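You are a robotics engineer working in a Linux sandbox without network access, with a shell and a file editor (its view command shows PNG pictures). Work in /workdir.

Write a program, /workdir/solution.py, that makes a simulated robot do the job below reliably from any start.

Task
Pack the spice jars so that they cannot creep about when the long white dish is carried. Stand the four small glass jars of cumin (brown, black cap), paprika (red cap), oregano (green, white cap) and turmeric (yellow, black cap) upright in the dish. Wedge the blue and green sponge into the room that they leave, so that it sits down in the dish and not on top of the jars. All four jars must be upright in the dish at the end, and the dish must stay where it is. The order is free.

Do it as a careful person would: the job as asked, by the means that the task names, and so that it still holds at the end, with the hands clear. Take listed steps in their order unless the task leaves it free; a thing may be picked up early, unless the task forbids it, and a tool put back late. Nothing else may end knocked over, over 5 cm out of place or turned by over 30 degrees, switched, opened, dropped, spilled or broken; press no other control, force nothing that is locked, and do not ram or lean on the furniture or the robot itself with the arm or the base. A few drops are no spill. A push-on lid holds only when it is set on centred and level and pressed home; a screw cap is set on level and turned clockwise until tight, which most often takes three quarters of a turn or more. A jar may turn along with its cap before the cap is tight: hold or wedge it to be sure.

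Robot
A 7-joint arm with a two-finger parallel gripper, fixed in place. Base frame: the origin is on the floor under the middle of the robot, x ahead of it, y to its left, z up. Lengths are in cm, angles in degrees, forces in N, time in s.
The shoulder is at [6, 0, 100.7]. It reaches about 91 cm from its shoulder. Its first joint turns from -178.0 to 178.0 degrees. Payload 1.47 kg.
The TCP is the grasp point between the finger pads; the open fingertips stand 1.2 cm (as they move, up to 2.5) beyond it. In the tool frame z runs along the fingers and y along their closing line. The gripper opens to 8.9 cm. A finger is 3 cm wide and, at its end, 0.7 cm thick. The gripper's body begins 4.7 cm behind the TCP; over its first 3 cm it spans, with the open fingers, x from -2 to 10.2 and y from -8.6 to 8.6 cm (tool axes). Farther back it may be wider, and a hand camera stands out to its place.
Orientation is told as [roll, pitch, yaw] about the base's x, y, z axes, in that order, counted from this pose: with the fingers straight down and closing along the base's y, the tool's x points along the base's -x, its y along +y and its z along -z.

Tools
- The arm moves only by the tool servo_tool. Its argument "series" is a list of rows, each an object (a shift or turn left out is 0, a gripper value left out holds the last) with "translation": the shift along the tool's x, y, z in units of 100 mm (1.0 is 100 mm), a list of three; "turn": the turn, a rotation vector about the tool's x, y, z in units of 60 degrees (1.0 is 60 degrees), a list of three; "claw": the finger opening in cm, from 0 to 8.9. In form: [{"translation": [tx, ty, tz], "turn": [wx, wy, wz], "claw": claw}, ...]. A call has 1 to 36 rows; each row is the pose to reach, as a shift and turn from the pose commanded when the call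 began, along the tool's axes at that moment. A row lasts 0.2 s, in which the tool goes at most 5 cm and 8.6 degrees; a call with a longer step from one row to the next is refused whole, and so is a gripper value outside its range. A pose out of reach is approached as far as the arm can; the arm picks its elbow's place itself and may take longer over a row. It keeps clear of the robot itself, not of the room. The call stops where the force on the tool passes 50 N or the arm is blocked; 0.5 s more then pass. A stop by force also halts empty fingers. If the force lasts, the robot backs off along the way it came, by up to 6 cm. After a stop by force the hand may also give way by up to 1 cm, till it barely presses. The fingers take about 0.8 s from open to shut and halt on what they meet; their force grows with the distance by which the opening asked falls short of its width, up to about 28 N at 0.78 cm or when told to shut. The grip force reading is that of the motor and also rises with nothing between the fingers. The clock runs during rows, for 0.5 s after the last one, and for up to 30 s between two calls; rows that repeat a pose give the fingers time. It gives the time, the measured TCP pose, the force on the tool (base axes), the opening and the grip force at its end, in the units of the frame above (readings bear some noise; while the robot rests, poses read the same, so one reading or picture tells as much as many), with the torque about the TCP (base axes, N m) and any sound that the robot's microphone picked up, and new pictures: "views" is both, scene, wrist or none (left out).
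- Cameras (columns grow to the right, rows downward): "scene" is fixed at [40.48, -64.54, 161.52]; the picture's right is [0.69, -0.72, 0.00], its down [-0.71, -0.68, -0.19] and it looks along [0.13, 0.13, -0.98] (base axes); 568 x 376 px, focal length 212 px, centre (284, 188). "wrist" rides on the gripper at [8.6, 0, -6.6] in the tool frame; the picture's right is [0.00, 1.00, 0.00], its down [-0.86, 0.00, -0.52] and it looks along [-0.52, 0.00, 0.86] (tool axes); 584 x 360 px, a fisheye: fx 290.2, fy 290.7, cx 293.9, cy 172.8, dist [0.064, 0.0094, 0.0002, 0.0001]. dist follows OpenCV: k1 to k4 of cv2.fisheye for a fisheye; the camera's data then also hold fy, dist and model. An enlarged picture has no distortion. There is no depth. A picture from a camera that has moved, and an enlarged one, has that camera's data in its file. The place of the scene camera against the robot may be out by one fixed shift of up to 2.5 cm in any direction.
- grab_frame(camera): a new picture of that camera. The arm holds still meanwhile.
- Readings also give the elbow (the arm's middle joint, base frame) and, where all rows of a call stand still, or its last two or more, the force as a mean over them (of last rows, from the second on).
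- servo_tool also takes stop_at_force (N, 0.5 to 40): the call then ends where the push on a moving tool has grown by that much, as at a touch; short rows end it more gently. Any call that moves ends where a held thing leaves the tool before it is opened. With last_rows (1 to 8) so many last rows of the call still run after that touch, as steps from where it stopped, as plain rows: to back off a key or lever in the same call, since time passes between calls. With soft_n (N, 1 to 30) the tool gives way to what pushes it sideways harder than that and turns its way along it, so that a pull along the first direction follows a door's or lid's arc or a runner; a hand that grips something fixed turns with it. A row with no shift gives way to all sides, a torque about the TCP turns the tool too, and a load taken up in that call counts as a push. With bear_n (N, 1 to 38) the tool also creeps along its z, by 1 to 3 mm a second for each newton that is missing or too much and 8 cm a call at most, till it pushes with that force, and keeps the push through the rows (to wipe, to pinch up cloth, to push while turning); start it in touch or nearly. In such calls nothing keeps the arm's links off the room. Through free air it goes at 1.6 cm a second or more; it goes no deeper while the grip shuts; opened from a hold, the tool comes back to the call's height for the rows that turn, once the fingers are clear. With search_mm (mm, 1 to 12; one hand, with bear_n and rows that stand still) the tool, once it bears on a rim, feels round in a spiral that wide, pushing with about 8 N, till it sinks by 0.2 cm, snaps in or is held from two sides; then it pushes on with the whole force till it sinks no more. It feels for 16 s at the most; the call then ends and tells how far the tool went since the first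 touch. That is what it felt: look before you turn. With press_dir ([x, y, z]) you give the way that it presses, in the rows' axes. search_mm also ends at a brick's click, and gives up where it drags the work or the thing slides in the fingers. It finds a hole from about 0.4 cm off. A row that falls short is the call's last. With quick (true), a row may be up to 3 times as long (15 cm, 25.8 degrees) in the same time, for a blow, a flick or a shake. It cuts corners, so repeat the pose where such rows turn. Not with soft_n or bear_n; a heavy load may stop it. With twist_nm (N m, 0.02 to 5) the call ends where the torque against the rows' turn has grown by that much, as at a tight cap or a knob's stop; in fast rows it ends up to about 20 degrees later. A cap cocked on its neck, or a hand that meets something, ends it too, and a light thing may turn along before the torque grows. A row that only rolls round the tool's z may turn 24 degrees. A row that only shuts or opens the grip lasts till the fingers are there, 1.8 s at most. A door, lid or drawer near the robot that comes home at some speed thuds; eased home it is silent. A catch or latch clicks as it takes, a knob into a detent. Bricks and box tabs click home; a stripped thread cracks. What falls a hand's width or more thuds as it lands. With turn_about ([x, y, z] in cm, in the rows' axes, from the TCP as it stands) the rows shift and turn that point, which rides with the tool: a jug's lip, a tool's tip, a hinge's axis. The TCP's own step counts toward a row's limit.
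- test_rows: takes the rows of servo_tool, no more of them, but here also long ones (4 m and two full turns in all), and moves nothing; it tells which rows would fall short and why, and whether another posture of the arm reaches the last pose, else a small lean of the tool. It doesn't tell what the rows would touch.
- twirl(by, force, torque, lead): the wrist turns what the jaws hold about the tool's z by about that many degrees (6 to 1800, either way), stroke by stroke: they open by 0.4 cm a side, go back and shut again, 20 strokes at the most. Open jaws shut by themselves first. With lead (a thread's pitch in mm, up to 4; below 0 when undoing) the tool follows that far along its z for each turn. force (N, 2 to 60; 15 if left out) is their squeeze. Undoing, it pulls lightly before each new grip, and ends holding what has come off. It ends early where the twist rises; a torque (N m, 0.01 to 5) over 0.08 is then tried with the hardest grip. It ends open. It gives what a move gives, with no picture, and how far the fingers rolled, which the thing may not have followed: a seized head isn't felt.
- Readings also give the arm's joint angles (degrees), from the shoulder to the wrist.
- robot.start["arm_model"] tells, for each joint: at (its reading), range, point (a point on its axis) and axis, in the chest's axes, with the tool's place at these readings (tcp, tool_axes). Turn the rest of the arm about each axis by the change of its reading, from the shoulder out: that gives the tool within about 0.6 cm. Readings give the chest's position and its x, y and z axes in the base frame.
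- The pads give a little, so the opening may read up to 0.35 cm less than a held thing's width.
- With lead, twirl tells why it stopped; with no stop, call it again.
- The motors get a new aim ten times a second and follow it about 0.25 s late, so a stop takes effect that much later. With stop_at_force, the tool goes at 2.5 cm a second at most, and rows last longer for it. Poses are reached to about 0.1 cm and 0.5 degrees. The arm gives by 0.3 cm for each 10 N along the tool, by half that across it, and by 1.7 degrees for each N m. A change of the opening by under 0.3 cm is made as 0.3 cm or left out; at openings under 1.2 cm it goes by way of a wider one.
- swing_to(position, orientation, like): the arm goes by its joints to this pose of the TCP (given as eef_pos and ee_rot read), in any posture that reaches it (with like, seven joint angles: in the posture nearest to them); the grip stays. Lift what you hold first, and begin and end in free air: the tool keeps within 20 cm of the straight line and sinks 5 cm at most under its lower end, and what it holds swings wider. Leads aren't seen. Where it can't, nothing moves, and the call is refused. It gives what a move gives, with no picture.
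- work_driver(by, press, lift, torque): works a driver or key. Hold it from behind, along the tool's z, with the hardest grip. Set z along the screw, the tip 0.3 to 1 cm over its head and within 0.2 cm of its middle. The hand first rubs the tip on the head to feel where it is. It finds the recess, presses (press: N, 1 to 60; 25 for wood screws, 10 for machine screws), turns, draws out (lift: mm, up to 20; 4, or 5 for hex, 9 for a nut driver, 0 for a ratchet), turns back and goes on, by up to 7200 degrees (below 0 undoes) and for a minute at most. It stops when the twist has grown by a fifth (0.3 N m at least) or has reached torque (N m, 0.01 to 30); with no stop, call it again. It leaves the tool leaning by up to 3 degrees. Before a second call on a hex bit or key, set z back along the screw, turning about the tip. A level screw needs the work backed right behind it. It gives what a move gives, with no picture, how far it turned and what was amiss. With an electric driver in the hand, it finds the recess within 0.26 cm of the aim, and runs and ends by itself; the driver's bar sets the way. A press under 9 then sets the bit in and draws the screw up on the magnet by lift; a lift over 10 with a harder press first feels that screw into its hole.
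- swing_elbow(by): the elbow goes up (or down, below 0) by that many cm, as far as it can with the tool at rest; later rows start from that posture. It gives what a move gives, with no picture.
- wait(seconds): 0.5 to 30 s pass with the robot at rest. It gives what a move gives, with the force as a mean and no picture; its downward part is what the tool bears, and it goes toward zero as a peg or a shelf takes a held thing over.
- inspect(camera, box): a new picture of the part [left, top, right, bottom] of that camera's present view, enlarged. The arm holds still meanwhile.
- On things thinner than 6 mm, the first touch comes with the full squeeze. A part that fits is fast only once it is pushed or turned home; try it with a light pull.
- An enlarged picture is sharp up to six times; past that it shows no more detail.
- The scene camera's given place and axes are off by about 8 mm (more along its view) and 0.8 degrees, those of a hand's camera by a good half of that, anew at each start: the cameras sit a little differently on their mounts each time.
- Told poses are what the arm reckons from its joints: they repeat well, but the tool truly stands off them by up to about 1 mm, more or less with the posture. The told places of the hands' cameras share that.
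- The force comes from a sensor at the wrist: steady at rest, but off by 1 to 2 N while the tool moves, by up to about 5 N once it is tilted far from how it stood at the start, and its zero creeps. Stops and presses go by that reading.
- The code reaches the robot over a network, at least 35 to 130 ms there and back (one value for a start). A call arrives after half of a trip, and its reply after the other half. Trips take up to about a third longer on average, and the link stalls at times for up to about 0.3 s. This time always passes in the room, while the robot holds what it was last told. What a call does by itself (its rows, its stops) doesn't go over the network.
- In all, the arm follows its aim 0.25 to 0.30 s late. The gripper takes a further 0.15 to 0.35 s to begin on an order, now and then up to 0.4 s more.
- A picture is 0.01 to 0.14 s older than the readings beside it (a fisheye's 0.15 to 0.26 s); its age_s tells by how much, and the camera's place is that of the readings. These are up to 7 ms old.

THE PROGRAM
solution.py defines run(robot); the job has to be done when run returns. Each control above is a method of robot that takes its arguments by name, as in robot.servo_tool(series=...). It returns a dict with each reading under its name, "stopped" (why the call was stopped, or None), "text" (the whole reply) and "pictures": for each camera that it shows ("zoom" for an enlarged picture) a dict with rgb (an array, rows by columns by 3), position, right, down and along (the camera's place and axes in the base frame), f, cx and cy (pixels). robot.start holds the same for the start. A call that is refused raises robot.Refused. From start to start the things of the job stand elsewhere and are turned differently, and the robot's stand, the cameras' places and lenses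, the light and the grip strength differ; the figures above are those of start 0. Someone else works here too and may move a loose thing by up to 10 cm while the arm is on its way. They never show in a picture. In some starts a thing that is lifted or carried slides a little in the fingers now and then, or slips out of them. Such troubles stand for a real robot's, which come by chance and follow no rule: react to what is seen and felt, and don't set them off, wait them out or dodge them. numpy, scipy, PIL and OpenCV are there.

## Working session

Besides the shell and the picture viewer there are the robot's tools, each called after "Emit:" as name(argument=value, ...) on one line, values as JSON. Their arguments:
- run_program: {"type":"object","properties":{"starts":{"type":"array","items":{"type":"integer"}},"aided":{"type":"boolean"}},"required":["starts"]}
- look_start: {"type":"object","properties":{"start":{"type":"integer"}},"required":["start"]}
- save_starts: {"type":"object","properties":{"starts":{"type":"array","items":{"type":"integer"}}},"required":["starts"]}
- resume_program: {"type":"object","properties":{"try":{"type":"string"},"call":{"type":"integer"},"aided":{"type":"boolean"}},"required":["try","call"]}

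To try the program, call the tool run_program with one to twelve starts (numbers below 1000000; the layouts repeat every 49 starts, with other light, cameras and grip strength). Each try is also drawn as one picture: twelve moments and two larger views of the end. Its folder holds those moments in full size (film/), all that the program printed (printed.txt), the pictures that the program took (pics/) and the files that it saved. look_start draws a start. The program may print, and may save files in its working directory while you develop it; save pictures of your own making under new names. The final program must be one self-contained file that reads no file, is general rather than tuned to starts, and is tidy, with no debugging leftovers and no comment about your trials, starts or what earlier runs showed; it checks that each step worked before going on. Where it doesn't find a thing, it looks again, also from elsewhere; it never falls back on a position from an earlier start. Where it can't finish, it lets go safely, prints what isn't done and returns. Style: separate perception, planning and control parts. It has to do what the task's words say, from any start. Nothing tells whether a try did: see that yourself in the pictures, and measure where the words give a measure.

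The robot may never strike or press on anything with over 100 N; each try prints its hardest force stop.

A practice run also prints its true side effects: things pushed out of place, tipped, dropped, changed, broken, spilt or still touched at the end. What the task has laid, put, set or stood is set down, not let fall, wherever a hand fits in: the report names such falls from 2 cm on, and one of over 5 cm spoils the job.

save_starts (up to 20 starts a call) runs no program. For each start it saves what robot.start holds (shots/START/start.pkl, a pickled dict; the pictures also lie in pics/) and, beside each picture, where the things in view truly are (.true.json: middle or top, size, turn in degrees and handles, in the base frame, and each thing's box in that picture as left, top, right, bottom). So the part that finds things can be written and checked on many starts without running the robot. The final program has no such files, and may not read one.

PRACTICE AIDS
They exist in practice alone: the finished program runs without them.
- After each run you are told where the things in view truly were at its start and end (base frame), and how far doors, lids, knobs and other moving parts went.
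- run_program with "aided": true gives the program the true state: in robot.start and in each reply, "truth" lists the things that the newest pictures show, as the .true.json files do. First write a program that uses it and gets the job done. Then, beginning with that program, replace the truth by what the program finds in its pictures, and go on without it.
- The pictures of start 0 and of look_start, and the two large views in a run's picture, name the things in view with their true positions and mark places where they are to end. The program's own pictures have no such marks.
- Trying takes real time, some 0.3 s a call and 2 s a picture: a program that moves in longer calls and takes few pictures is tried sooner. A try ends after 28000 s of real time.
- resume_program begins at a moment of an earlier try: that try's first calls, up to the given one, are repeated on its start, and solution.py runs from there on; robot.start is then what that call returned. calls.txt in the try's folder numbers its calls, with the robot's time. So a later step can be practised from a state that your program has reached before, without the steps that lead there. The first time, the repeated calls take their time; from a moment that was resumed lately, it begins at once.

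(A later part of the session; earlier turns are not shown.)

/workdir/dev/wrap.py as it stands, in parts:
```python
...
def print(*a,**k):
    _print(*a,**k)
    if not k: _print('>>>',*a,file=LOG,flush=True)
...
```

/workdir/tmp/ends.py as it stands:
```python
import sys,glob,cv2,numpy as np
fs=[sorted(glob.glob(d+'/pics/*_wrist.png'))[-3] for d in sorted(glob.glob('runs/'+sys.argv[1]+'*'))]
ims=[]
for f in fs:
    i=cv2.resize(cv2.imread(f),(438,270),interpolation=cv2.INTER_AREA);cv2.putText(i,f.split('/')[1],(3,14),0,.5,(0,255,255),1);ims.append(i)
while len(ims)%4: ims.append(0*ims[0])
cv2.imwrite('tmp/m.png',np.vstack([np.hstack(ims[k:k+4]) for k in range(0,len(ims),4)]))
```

View /workdir/tmp/m.png

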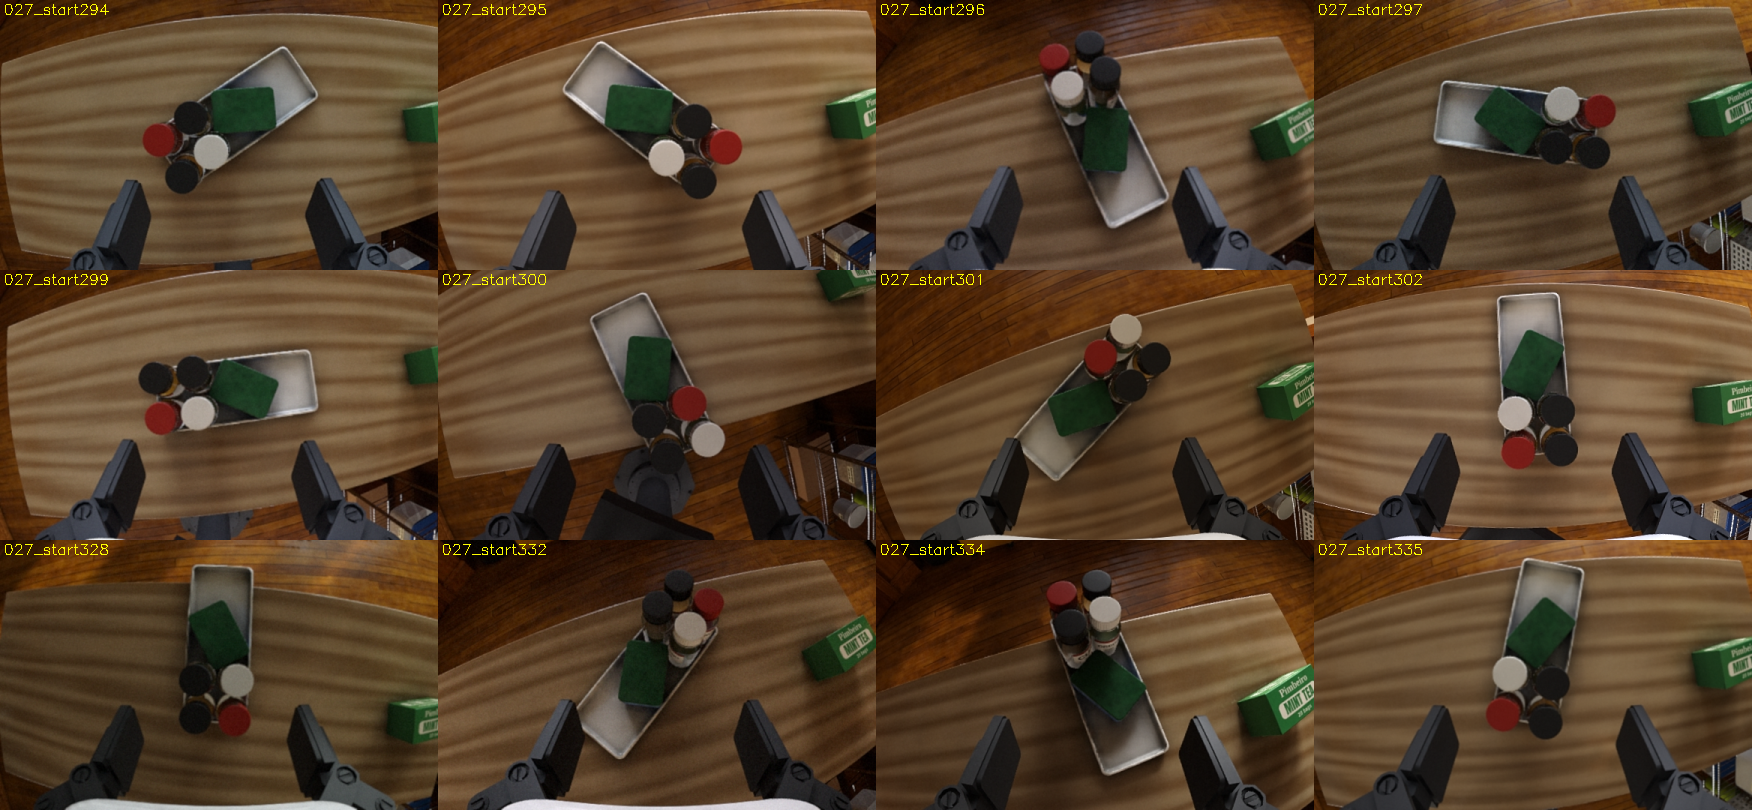

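Emit:
run_program(starts=[303,305,307,309,310,312,313,316,317,319,321,323])

```text
start 303: the program ran to its end; ended at 294 s after 133 calls; force stops 0; side effects: none; picture: runs/028_start303/film.png
truly, at the start (base frame, cm): spice jar middle [48.5, 54.7, 96.2], turned -45.0 degrees; slice dish top [63.1, 41.5, 91.4], turned 63.0 degrees; spice jar middle [71.6, 15.4, 96.2], turned -136.0 degrees; spice jar middle [32.5, 40.9, 96.2], turned -52.0 degrees; spice jar middle [56.8, 7.6, 96.2], turned -130.0 degrees; sponge middle [46.7, 27.1, 92.6]; dish of apple slices middle [63.1, 41.5, 91.8], turned 63.0 degrees; lid middle [56.8, 7.6, 100.8], turned -130.0 degrees; lid middle [32.5, 40.9, 100.8], turned -52.0 degrees; lid middle [71.6, 15.4, 100.8], turned -136.0 degrees
truly, at the end (base frame, cm): spice jar middle [70.4, 50.0, 96.6], turned -59.0 degrees; slice dish top [63.3, 41.8, 91.4], turned 63.0 degrees; spice jar middle [65.9, 52.2, 96.6], turned -135.0 degrees; spice jar middle [68.3, 45.9, 96.6], turned -56.0 degrees; spice jar middle [63.9, 48.2, 96.6], turned -83.0 degrees; sponge middle [63.0, 41.2, 93.0]; dish of apple slices middle [63.3, 41.8, 91.8], turned 63.0 degrees; lid middle [63.9, 48.2, 101.2], turned -83.0 degrees; lid middle [68.3, 45.9, 101.2], turned -56.0 degrees; lid middle [65.9, 52.2, 101.2], turned -135.0 degrees; lid middle [70.4, 50.0, 101.2], turned -59.0 degrees
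Done: the four jars stand in the dish and the sponge is wedged in behind them.

start 305: the program ran to its end; ended at 257 s after 126 calls; force stops 0; side effects: none; picture: runs/028_start305/film.png
truly, at the start (base frame, cm): spice jar middle [74.0, 7.8, 96.2], turned 92.0 degrees; slice dish top [52.6, 5.8, 91.4], turned -173.0 degrees; spice jar middle [65.9, -29.4, 96.2], turned -90.0 degrees; spice jar middle [53.3, 21.6, 96.2], turned -93.0 degrees; spice jar middle [51.2, -23.2, 96.2], turned -91.0 degrees; sponge middle [46.9, -12.5, 92.6]; dish of apple slices middle [52.6, 5.8, 91.8], turned -173.0 degrees; lid middle [53.3, 21.6, 100.8], turned -93.0 degrees; lid middle [51.2, -23.2, 100.8], turned -91.0 degrees
truly, at the end (base frame, cm): spice jar middle [42.6, 1.8, 96.6], turned 88.0 degrees; slice dish top [52.6, 5.8, 91.4], turned -173.0 degrees; spice jar middle [41.8, 6.7, 96.6], turned 17.0 degrees; spice jar middle [46.4, 7.4, 96.6], turned -108.0 degrees; spice jar middle [47.1, 2.4, 96.6], turned -98.0 degrees; sponge middle [53.3, 5.9, 93.0]; dish of apple slices middle [52.6, 5.8, 91.8], turned -173.0 degrees; lid middle [47.1, 2.4, 101.2], turned -98.0 degrees; lid middle [46.4, 7.4, 101.2], turned -108.0 degrees; lid middle [42.6, 1.8, 101.2], turned 88.0 degrees; lid middle [41.8, 6.7, 101.2], turned 17.0 degrees
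Done: the four jars stand in the dish and the sponge is wedged in behind them.

start 307: the program ran to its end; ended at 259 s after 127 calls; force stops 0; side effects: none; picture: runs/028_start307/film.png
truly, at the start (base frame, cm): spice jar middle [66.0, 15.6, 96.2], turned -5.0 degrees; slice dish top [54.2, -2.2, 91.4], turned -176.0 degrees; spice jar middle [63.5, -32.9, 96.2], turned 88.0 degrees; spice jar middle [51.9, 17.6, 96.2], turned 93.0 degrees; spice jar middle [45.2, -30.6, 96.2], turned 93.0 degrees; sponge middle [39.8, -20.4, 92.6]; dish of apple slices middle [54.2, -2.2, 91.8], turned -176.0 degrees; lid middle [51.9, 17.6, 100.8], turned 93.0 degrees; lid middle [66.0, 15.6, 100.8], turned -5.0 degrees; lid middle [45.2, -30.6, 100.8], turned 93.0 degrees
truly, at the end (base frame, cm): spice jar middle [43.5, -0.3, 96.6], turned 61.0 degrees; slice dish top [54.2, -2.2, 91.4], turned -176.0 degrees; spice jar middle [44.0, -5.4, 96.6], turned 110.0 degrees; spice jar middle [48.5, -5.1, 96.6], turned 31.0 degrees; spice jar middle [48.2, -0.1, 96.6], turned 137.0 degrees; sponge middle [55.0, -2.1, 93.0]; dish of apple slices middle [54.2, -2.2, 91.8], turned -176.0 degrees; lid middle [48.5, -5.1, 101.2], turned 31.0 degrees; lid middle [48.2, -0.1, 101.2], turned 137.0 degrees; lid middle [44.0, -5.4, 101.2], turned 110.0 degrees; lid middle [43.5, -0.3, 101.2], turned 61.0 degrees
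Done: the four jars stand in the dish and the sponge is wedged in behind them.

start 309: the program ran to its end; ended at 296 s after 157 calls; force stops 0; side effects: none; picture: runs/028_start309/film.png
truly, at the start (base frame, cm): spice jar middle [5.6, 62.2, 96.2], turned 0.0 degrees; slice dish top [24.7, 65.4, 91.4], turned -29.0 degrees; spice jar middle [53.9, 55.7, 96.2], turned -97.0 degrees; spice jar middle [6.9, 47.6, 96.2], turned -85.0 degrees; spice jar middle [52.0, 40.5, 96.2], turned 179.0 degrees; sponge middle [37.6, 39.4, 92.6]; dish of apple slices middle [24.7, 65.4, 91.8], turned -29.0 degrees; lid middle [52.0, 40.5, 100.8], turned 179.0 degrees; lid middle [53.9, 55.7, 100.8], turned -97.0 degrees; lid middle [6.9, 47.6, 100.8], turned -85.0 degrees; tea box middle [64.8, 50.9, 94.8], turned 0.0 degrees
truly, at the end (base frame, cm): spice jar middle [14.2, 68.3, 96.6], turned -18.0 degrees; slice dish top [24.6, 65.4, 91.4], turned -29.0 degrees; spice jar middle [16.6, 72.6, 96.6], turned -24.0 degrees; spice jar middle [20.7, 70.4, 96.6], turned -119.0 degrees; spice jar middle [18.2, 66.0, 96.6], turned -83.0 degrees; sponge middle [25.2, 65.0, 93.0]; dish of apple slices middle [24.6, 65.4, 91.8], turned -29.0 degrees; lid middle [18.2, 66.0, 101.2], turned -83.0 degrees; lid middle [14.2, 68.3, 101.2], turned -18.0 degrees; lid middle [20.7, 70.4, 101.2], turned -119.0 degrees; lid middle [16.6, 72.6, 101.2], turned -24.0 degrees
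Done: the four jars stand in the dish and the sponge is wedged in behind them.

start 310: the program ran to its end; ended at 287 s after 148 calls; force stops 0; side effects: none; picture: runs/028_start310/film.png
truly, at the start (base frame, cm): spice jar middle [45.1, 44.4, 96.2], turned -45.0 degrees; slice dish top [60.2, 33.0, 91.4], turned -49.0 degrees; spice jar middle [66.1, 11.0, 96.2], turned -133.0 degrees; spice jar middle [28.6, 29.4, 96.2], turned -38.0 degrees; spice jar middle [62.2, -7.1, 96.2], turned -43.0 degrees; sponge middle [35.3, 22.4, 92.6]; dish of apple slices middle [60.2, 33.0, 91.8], turned -49.0 degrees; lid middle [28.6, 29.4, 100.8], turned -38.0 degrees; lid middle [45.1, 44.4, 100.8], turned -45.0 degrees; lid middle [66.1, 11.0, 100.8], turned -133.0 degrees; lid middle [62.2, -7.1, 100.8], turned -43.0 degrees
truly, at the end (base frame, cm): spice jar middle [51.4, 39.3, 96.6], turned -43.0 degrees; slice dish top [60.1, 33.0, 91.4], turned -49.0 degrees; spice jar middle [55.2, 42.5, 96.6], turned -102.0 degrees; spice jar middle [58.3, 39.1, 96.6], turned -101.0 degrees; spice jar middle [54.4, 35.9, 96.6], turned 87.0 degrees; sponge middle [60.7, 32.4, 93.0]; dish of apple slices middle [60.1, 33.0, 91.8], turned -49.0 degrees; lid middle [54.4, 35.9, 101.2], turned 87.0 degrees; lid middle [58.3, 39.1, 101.2], turned -101.0 degrees; lid middle [51.4, 39.3, 101.2], turned -43.0 degrees; lid middle [55.2, 42.5, 101.2], turned -102.0 degrees
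Done: the four jars stand in the dish and the sponge is wedged in behind them.

start 312: the program ran to its end; ended at 312 s after 159 calls; force stops 0; side effects: none; picture: runs/028_start312/film.png
truly, at the start (base frame, cm): spice jar middle [43.6, 38.8, 96.2], turned -45.0 degrees; slice dish top [61.7, 22.5, 91.4], turned -12.0 degrees; spice jar middle [74.0, 4.5, 96.2], turned 135.0 degrees; spice jar middle [37.3, 31.1, 96.2], turned -39.0 degrees; spice jar middle [59.5, -11.5, 96.2], turned -38.0 degrees; sponge middle [34.7, 18.2, 92.6]; dish of apple slices middle [61.7, 22.5, 91.8], turned -12.0 degrees; lid middle [59.5, -11.5, 100.8], turned -38.0 degrees
truly, at the end (base frame, cm): spice jar middle [55.4, 21.6, 96.6], turned -107.0 degrees; slice dish top [61.7, 22.7, 91.4], turned -13.0 degrees; spice jar middle [52.0, 27.6, 96.6], turned -175.0 degrees; spice jar middle [56.5, 26.5, 96.6], turned -55.0 degrees; spice jar middle [50.8, 22.6, 96.6], turned 61.0 degrees; sponge middle [62.4, 22.5, 93.0]; dish of apple slices middle [61.7, 22.7, 91.8], turned -13.0 degrees; lid middle [55.4, 21.6, 101.2], turned -107.0 degrees; lid middle [56.5, 26.5, 101.2], turned -55.0 degrees; lid middle [50.8, 22.6, 101.2], turned 61.0 degrees; lid middle [52.0, 27.6, 101.2], turned -175.0 degrees; tea box middle [77.5, -11.0, 94.8], turned -45.0 degrees
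Moving the jar: it did not come down on the ground; trying anew.
Done: the four jars stand in the dish and the sponge is wedged in behind them.

start 313: the program ran to its end; ended at 259 s after 123 calls; force stops 0; side effects: none; picture: runs/028_start313/film.png
truly, at the start (base frame, cm): spice jar middle [39.7, 44.1, 96.2], turned 43.0 degrees; slice dish top [50.8, 26.1, 91.4], turned -131.0 degrees; spice jar middle [69.8, 7.1, 96.2], turned -45.0 degrees; spice jar middle [36.4, 31.0, 96.2], turned 137.0 degrees; spice jar middle [54.1, 1.8, 96.2], turned 50.0 degrees; sponge middle [32.0, 16.5, 92.6]; dish of apple slices middle [50.8, 26.1, 91.8], turned -131.0 degrees; lid middle [36.4, 31.0, 100.8], turned 137.0 degrees; lid middle [39.7, 44.1, 100.8], turned 43.0 degrees
truly, at the end (base frame, cm): spice jar middle [42.1, 19.7, 96.6], turned -61.0 degrees; slice dish top [50.8, 26.1, 91.4], turned -131.0 degrees; spice jar middle [45.8, 16.4, 96.6], turned -28.0 degrees; spice jar middle [48.9, 19.9, 96.6], turned 101.0 degrees; spice jar middle [45.0, 23.2, 96.6], turned 93.0 degrees; sponge middle [51.3, 26.6, 93.0]; dish of apple slices middle [50.8, 26.1, 91.8], turned -131.0 degrees; lid middle [48.9, 19.9, 101.2], turned 101.0 degrees; lid middle [45.0, 23.2, 101.2], turned 93.0 degrees; lid middle [45.8, 16.4, 101.2], turned -28.0 degrees; lid middle [42.1, 19.7, 101.2], turned -61.0 degrees
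Done: the four jars stand in the dish and the sponge is wedged in behind them.

start 316: the program ran to its end; ended at 252 s after 119 calls; force stops 0; side effects: none; picture: runs/028_start316/film.png
truly, at the start (base frame, cm): spice jar middle [30.3, 35.7, 96.2], turned -133.0 degrees; slice dish top [48.1, 23.6, 91.4], turned 33.0 degrees; spice jar middle [59.5, 3.8, 96.2], turned -45.0 degrees; spice jar middle [24.0, 16.5, 96.2], turned 129.0 degrees; spice jar middle [46.7, -11.8, 96.2], turned 51.0 degrees; sponge middle [38.2, -4.2, 92.6]; dish of apple slices middle [48.1, 23.6, 91.8], turned 33.0 degrees; lid middle [46.7, -11.8, 100.8], turned 51.0 degrees; lid middle [59.5, 3.8, 100.8], turned -45.0 degrees; tea box middle [65.7, -11.8, 94.8], turned -45.0 degrees; lid middle [24.0, 16.5, 100.8], turned 129.0 degrees
truly, at the end (base frame, cm): spice jar middle [40.6, 15.8, 96.6], turned 124.0 degrees; slice dish top [48.0, 23.7, 91.4], turned 33.0 degrees; spice jar middle [37.9, 20.0, 96.6], turned -17.0 degrees; spice jar middle [41.7, 22.6, 96.6], turned 161.0 degrees; spice jar middle [44.4, 18.3, 96.6], turned 93.0 degrees; sponge middle [48.6, 24.1, 93.0]; dish of apple slices middle [48.0, 23.7, 91.8], turned 33.0 degrees; lid middle [44.4, 18.3, 101.2], turned 93.0 degrees; lid middle [41.7, 22.6, 101.2], turned 161.0 degrees; lid middle [40.6, 15.8, 101.2], turned 124.0 degrees; lid middle [37.9, 20.0, 101.2], turned -17.0 degrees; tea box middle [65.7, -11.8, 94.8], turned -45.0 degrees
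Done: the four jars stand in the dish and the sponge is wedged in behind them.

start 317: the program ran to its end; ended at 274 s after 129 calls; force stops 0; side effects: none; picture: runs/028_start317/film.png
truly, at the start (base frame, cm): spice jar middle [41.2, 41.8, 96.2], turned -137.0 degrees; slice dish top [53.9, 24.1, 91.4], turned -169.0 degrees; spice jar middle [67.9, 9.7, 96.2], turned 52.0 degrees; spice jar middle [24.9, 37.0, 96.2], turned 134.0 degrees; spice jar middle [54.4, -6.2, 96.2], turned -45.0 degrees; sponge middle [42.1, 3.6, 92.6]; dish of apple slices middle [53.9, 24.1, 91.8], turned -169.0 degrees; lid middle [41.2, 41.8, 100.8], turned -137.0 degrees; lid middle [24.9, 37.0, 100.8], turned 134.0 degrees; lid middle [67.9, 9.7, 100.8], turned 52.0 degrees; lid middle [54.4, -6.2, 100.8], turned -45.0 degrees
truly, at the end (base frame, cm): spice jar middle [43.2, 24.6, 96.6], turned -103.0 degrees; slice dish top [53.9, 24.1, 91.4], turned -169.0 degrees; spice jar middle [44.0, 19.7, 96.6], turned 71.0 degrees; spice jar middle [48.5, 20.5, 96.6], turned 35.0 degrees; spice jar middle [47.7, 25.6, 96.6], turned -17.0 degrees; sponge middle [54.6, 24.3, 93.0]; dish of apple slices middle [53.9, 24.1, 91.8], turned -169.0 degrees; lid middle [48.5, 20.5, 101.2], turned 35.0 degrees; lid middle [47.7, 25.6, 101.2], turned -17.0 degrees; lid middle [44.0, 19.7, 101.2], turned 71.0 degrees; lid middle [43.2, 24.6, 101.2], turned -103.0 degrees
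Done: the four jars stand in the dish and the sponge is wedged in behind them.

start 319: the program ran to its end; ended at 259 s after 128 calls; force stops 0; side effects: none; picture: runs/028_start319/film.png
truly, at the start (base frame, cm): spice jar middle [66.6, 4.4, 96.2], turned -175.0 degrees; slice dish top [65.2, -8.2, 91.4], turned 168.0 degrees; spice jar middle [58.2, -26.4, 96.2], turned 173.0 degrees; spice jar middle [49.5, 11.5, 96.2], turned 90.0 degrees; spice jar middle [45.6, -37.8, 96.2], turned -90.0 degrees; sponge middle [46.1, -23.4, 92.6]; dish of apple slices middle [65.2, -8.2, 91.8], turned 168.0 degrees; lid middle [45.6, -37.8, 100.8], turned -90.0 degrees; lid middle [58.2, -26.4, 100.8], turned 173.0 degrees; tea box middle [53.9, -54.8, 94.8], turned -90.0 degrees; lid middle [49.5, 11.5, 100.8], turned 90.0 degrees
truly, at the end (base frame, cm): spice jar middle [54.4, -8.4, 96.6], turned 171.0 degrees; slice dish top [65.2, -8.2, 91.4], turned 168.0 degrees; spice jar middle [55.5, -3.6, 96.6], turned -96.0 degrees; spice jar middle [58.9, -9.4, 96.6], turned 16.0 degrees; spice jar middle [60.0, -4.5, 96.6], turned -52.0 degrees; sponge middle [65.9, -8.4, 93.0]; dish of apple slices middle [65.2, -8.2, 91.8], turned 168.0 degrees; lid middle [58.9, -9.4, 101.2], turned 16.0 degrees; lid middle [60.0, -4.5, 101.2], turned -52.0 degrees; lid middle [54.4, -8.4, 101.2], turned 171.0 degrees; lid middle [55.5, -3.6, 101.2], turned -96.0 degrees
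Done: the four jars stand in the dish and the sponge is wedged in behind them.

start 321: the program ran to its end; ended at 252 s after 119 calls; force stops 0; side effects: none; picture: runs/028_start321/film.png
truly, at the start (base frame, cm): spice jar middle [66.2, 9.3, 96.2], turned -90.0 degrees; slice dish top [68.5, -17.0, 91.4], turned -42.0 degrees; spice jar middle [61.6, -34.4, 96.2], turned -90.0 degrees; spice jar middle [58.4, 17.6, 96.2], turned -5.0 degrees; spice jar middle [43.1, -30.6, 96.2], turned -88.0 degrees; sponge middle [45.6, -13.9, 92.6]; dish of apple slices middle [68.5, -17.0, 91.8], turned -42.0 degrees; lid middle [43.1, -30.6, 100.8], turned -88.0 degrees
truly, at the end (base frame, cm): spice jar middle [62.3, -8.1, 96.6], turned -68.0 degrees; slice dish top [68.5, -17.0, 91.4], turned -42.0 degrees; spice jar middle [59.0, -12.0, 96.6], turned -71.0 degrees; spice jar middle [65.8, -11.2, 96.6], turned -56.0 degrees; spice jar middle [62.5, -15.1, 96.6], turned -135.0 degrees; sponge middle [69.1, -17.6, 93.0]; dish of apple slices middle [68.5, -17.0, 91.8], turned -42.0 degrees; lid middle [62.5, -15.1, 101.2], turned -135.0 degrees; lid middle [59.0, -12.0, 101.2], turned -71.0 degrees; lid middle [65.8, -11.2, 101.2], turned -56.0 degrees; lid middle [62.3, -8.1, 101.2], turned -68.0 degrees; tea box middle [54.9, -49.8, 94.8], turned -90.0 degrees
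Done: the four jars stand in the dish and the sponge is wedged in behind them.

start 323: the program ran to its end; ended at 269 s after 130 calls; force stops 0; side effects: none; picture: runs/028_start323/film.png
truly, at the start (base frame, cm): spice jar middle [48.1, 36.2, 96.2], turned -136.0 degrees; slice dish top [69.4, 22.8, 91.4], turned -160.0 degrees; spice jar middle [76.0, 6.2, 96.2], turned -45.0 degrees; spice jar middle [39.6, 38.3, 96.2], turned -131.0 degrees; spice jar middle [59.4, -10.2, 96.2], turned -38.0 degrees; sponge middle [40.5, 18.3, 92.6]; dish of apple slices middle [69.4, 22.8, 91.8], turned -160.0 degrees; lid middle [59.4, -10.2, 100.8], turned -38.0 degrees; lid middle [48.1, 36.2, 100.8], turned -136.0 degrees; lid middle [39.6, 38.3, 100.8], turned -131.0 degrees; lid middle [76.0, 6.2, 100.8], turned -45.0 degrees
truly, at the end (base frame, cm): spice jar middle [78.2, 28.9, 96.6], turned -172.0 degrees; slice dish top [69.4, 22.9, 91.4], turned -160.0 degrees; spice jar middle [80.2, 24.3, 96.6], turned -32.0 degrees; spice jar middle [75.8, 22.5, 96.6], turned -123.0 degrees; spice jar middle [74.0, 27.2, 96.6], turned -9.0 degrees; sponge middle [68.7, 22.7, 93.0]; dish of apple slices middle [69.4, 22.9, 91.8], turned -160.0 degrees; lid middle [75.8, 22.5, 101.2], turned -123.0 degrees; lid middle [74.0, 27.2, 101.2], turned -9.0 degrees; lid middle [78.2, 28.9, 101.2], turned -172.0 degrees; lid middle [80.2, 24.3, 101.2], turned -32.0 degrees; tea box middle [82.2, -9.4, 94.8], turned -45.0 degrees
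Done: the four jars stand in the dish and the sponge is wedged in behind them.
```

```bash
cd /workdir && python tmp/ends.py 028 && cmp solution.py runs/028_start323/solution.py && cat > tmp/meas2.py <<'E'
import numpy as np
D={303:((63.3,41.8,63),[(70.4,50),(65.9,52.2),(68.3,45.9),(63.9,48.2)]),305:((52.6,5.8,-173),[(42.6,1.8),(41.8,6.7),(46.4,7.4),(47.1,2.4)]),
307:((54.2,-2.2,-176),[(43.5,-.3),(44,-5.4),(48.5,-5.1),(48.2,-.1)]),309:((24.6,65.4,-29),[(14.2,68.3),(16.6,72.6),(20.7,70.4),(18.2,66)]),
310:((60.1,33,-49),[(51.4,39.3),(55.2,42.5),(58.3,39.1),(54.4,35.9)]),312:((61.7,22.7,-13),[(55.4,21.6),(52,27.6),(56.5,26.5),(50.8,22.6)]),
313:((50.8,26.1,-131),[(42.1,19.7),(45.8,16.4),(48.9,19.9),(45,23.2)]),316:((48,23.7,33),[(40.6,15.8),(37.9,20),(41.7,22.6),(44.4,18.3)]),
317:((53.9,24.1,-169),[(43.2,24.6),(44,19.7),(48.5,20.5),(47.7,25.6)]),319:((65.2,-8.2,168),[(54.4,-8.4),(55.5,-3.6),(58.9,-9.4),(60,-4.5)]),
321:((68.5,-17,-42),[(62.3,-8.1),(59,-12),(65.8,-11.2),(62.5,-15.1)]),323:((69.4,22.9,-160),[(78.2,28.9),(80.2,24.3),(75.8,22.5),(74,27.2)])}
for k,(d,J) in D.items():
    a=np.radians(d[2]);u=(np.array(J)-d[:2])@[np.cos(a),np.sin(a)];print(k,round((-np.sign(u.mean())*u).max()+12.85-6.9,2),end='; ')
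E
python tmp/meas2.py; grep -n -i -E "open\(|pickle|truth|\.json|import " solution.py
```

```text
303 0.03; 305 0.08; 307 0.11; 309 0.11; 310 0.17; 312 0.06; 313 0.02; 316 0.07; 317 0.15; 319 0.09; 321 0.22; 323 0.16; 11:from dataclasses import dataclass, field, replace
12:from itertools import islice
14:import cv2
15:import numpy as np
16:from scipy import ndimage
17:from scipy.optimize import least_squares
18:from scipy.spatial import ConvexHull
19:from scipy.spatial.transform import Rotation
```

View /workdir/tmp/m.png

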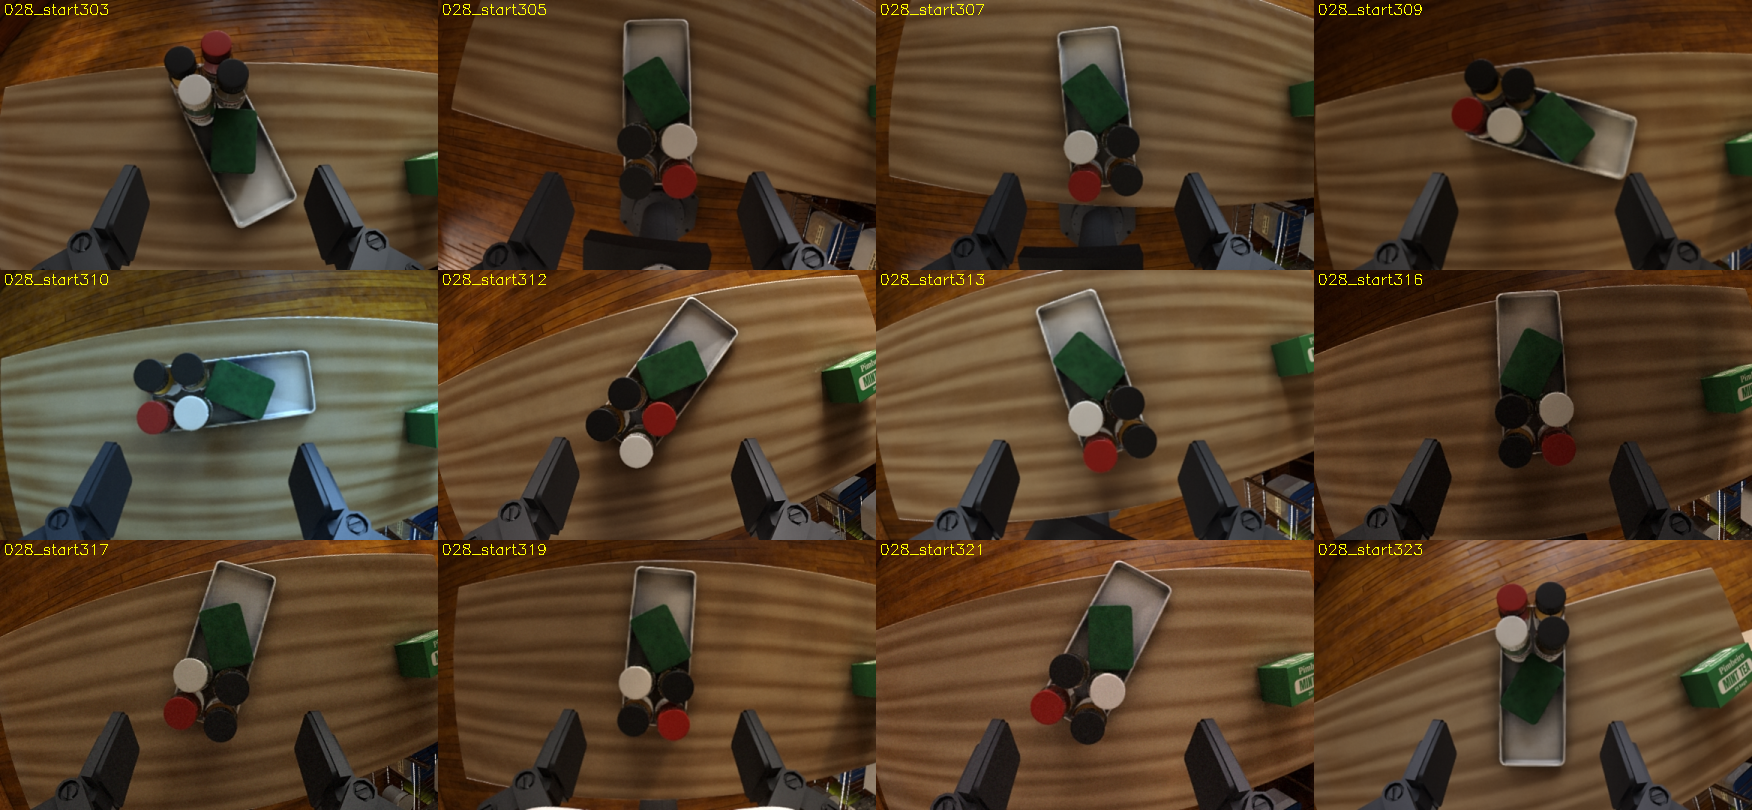

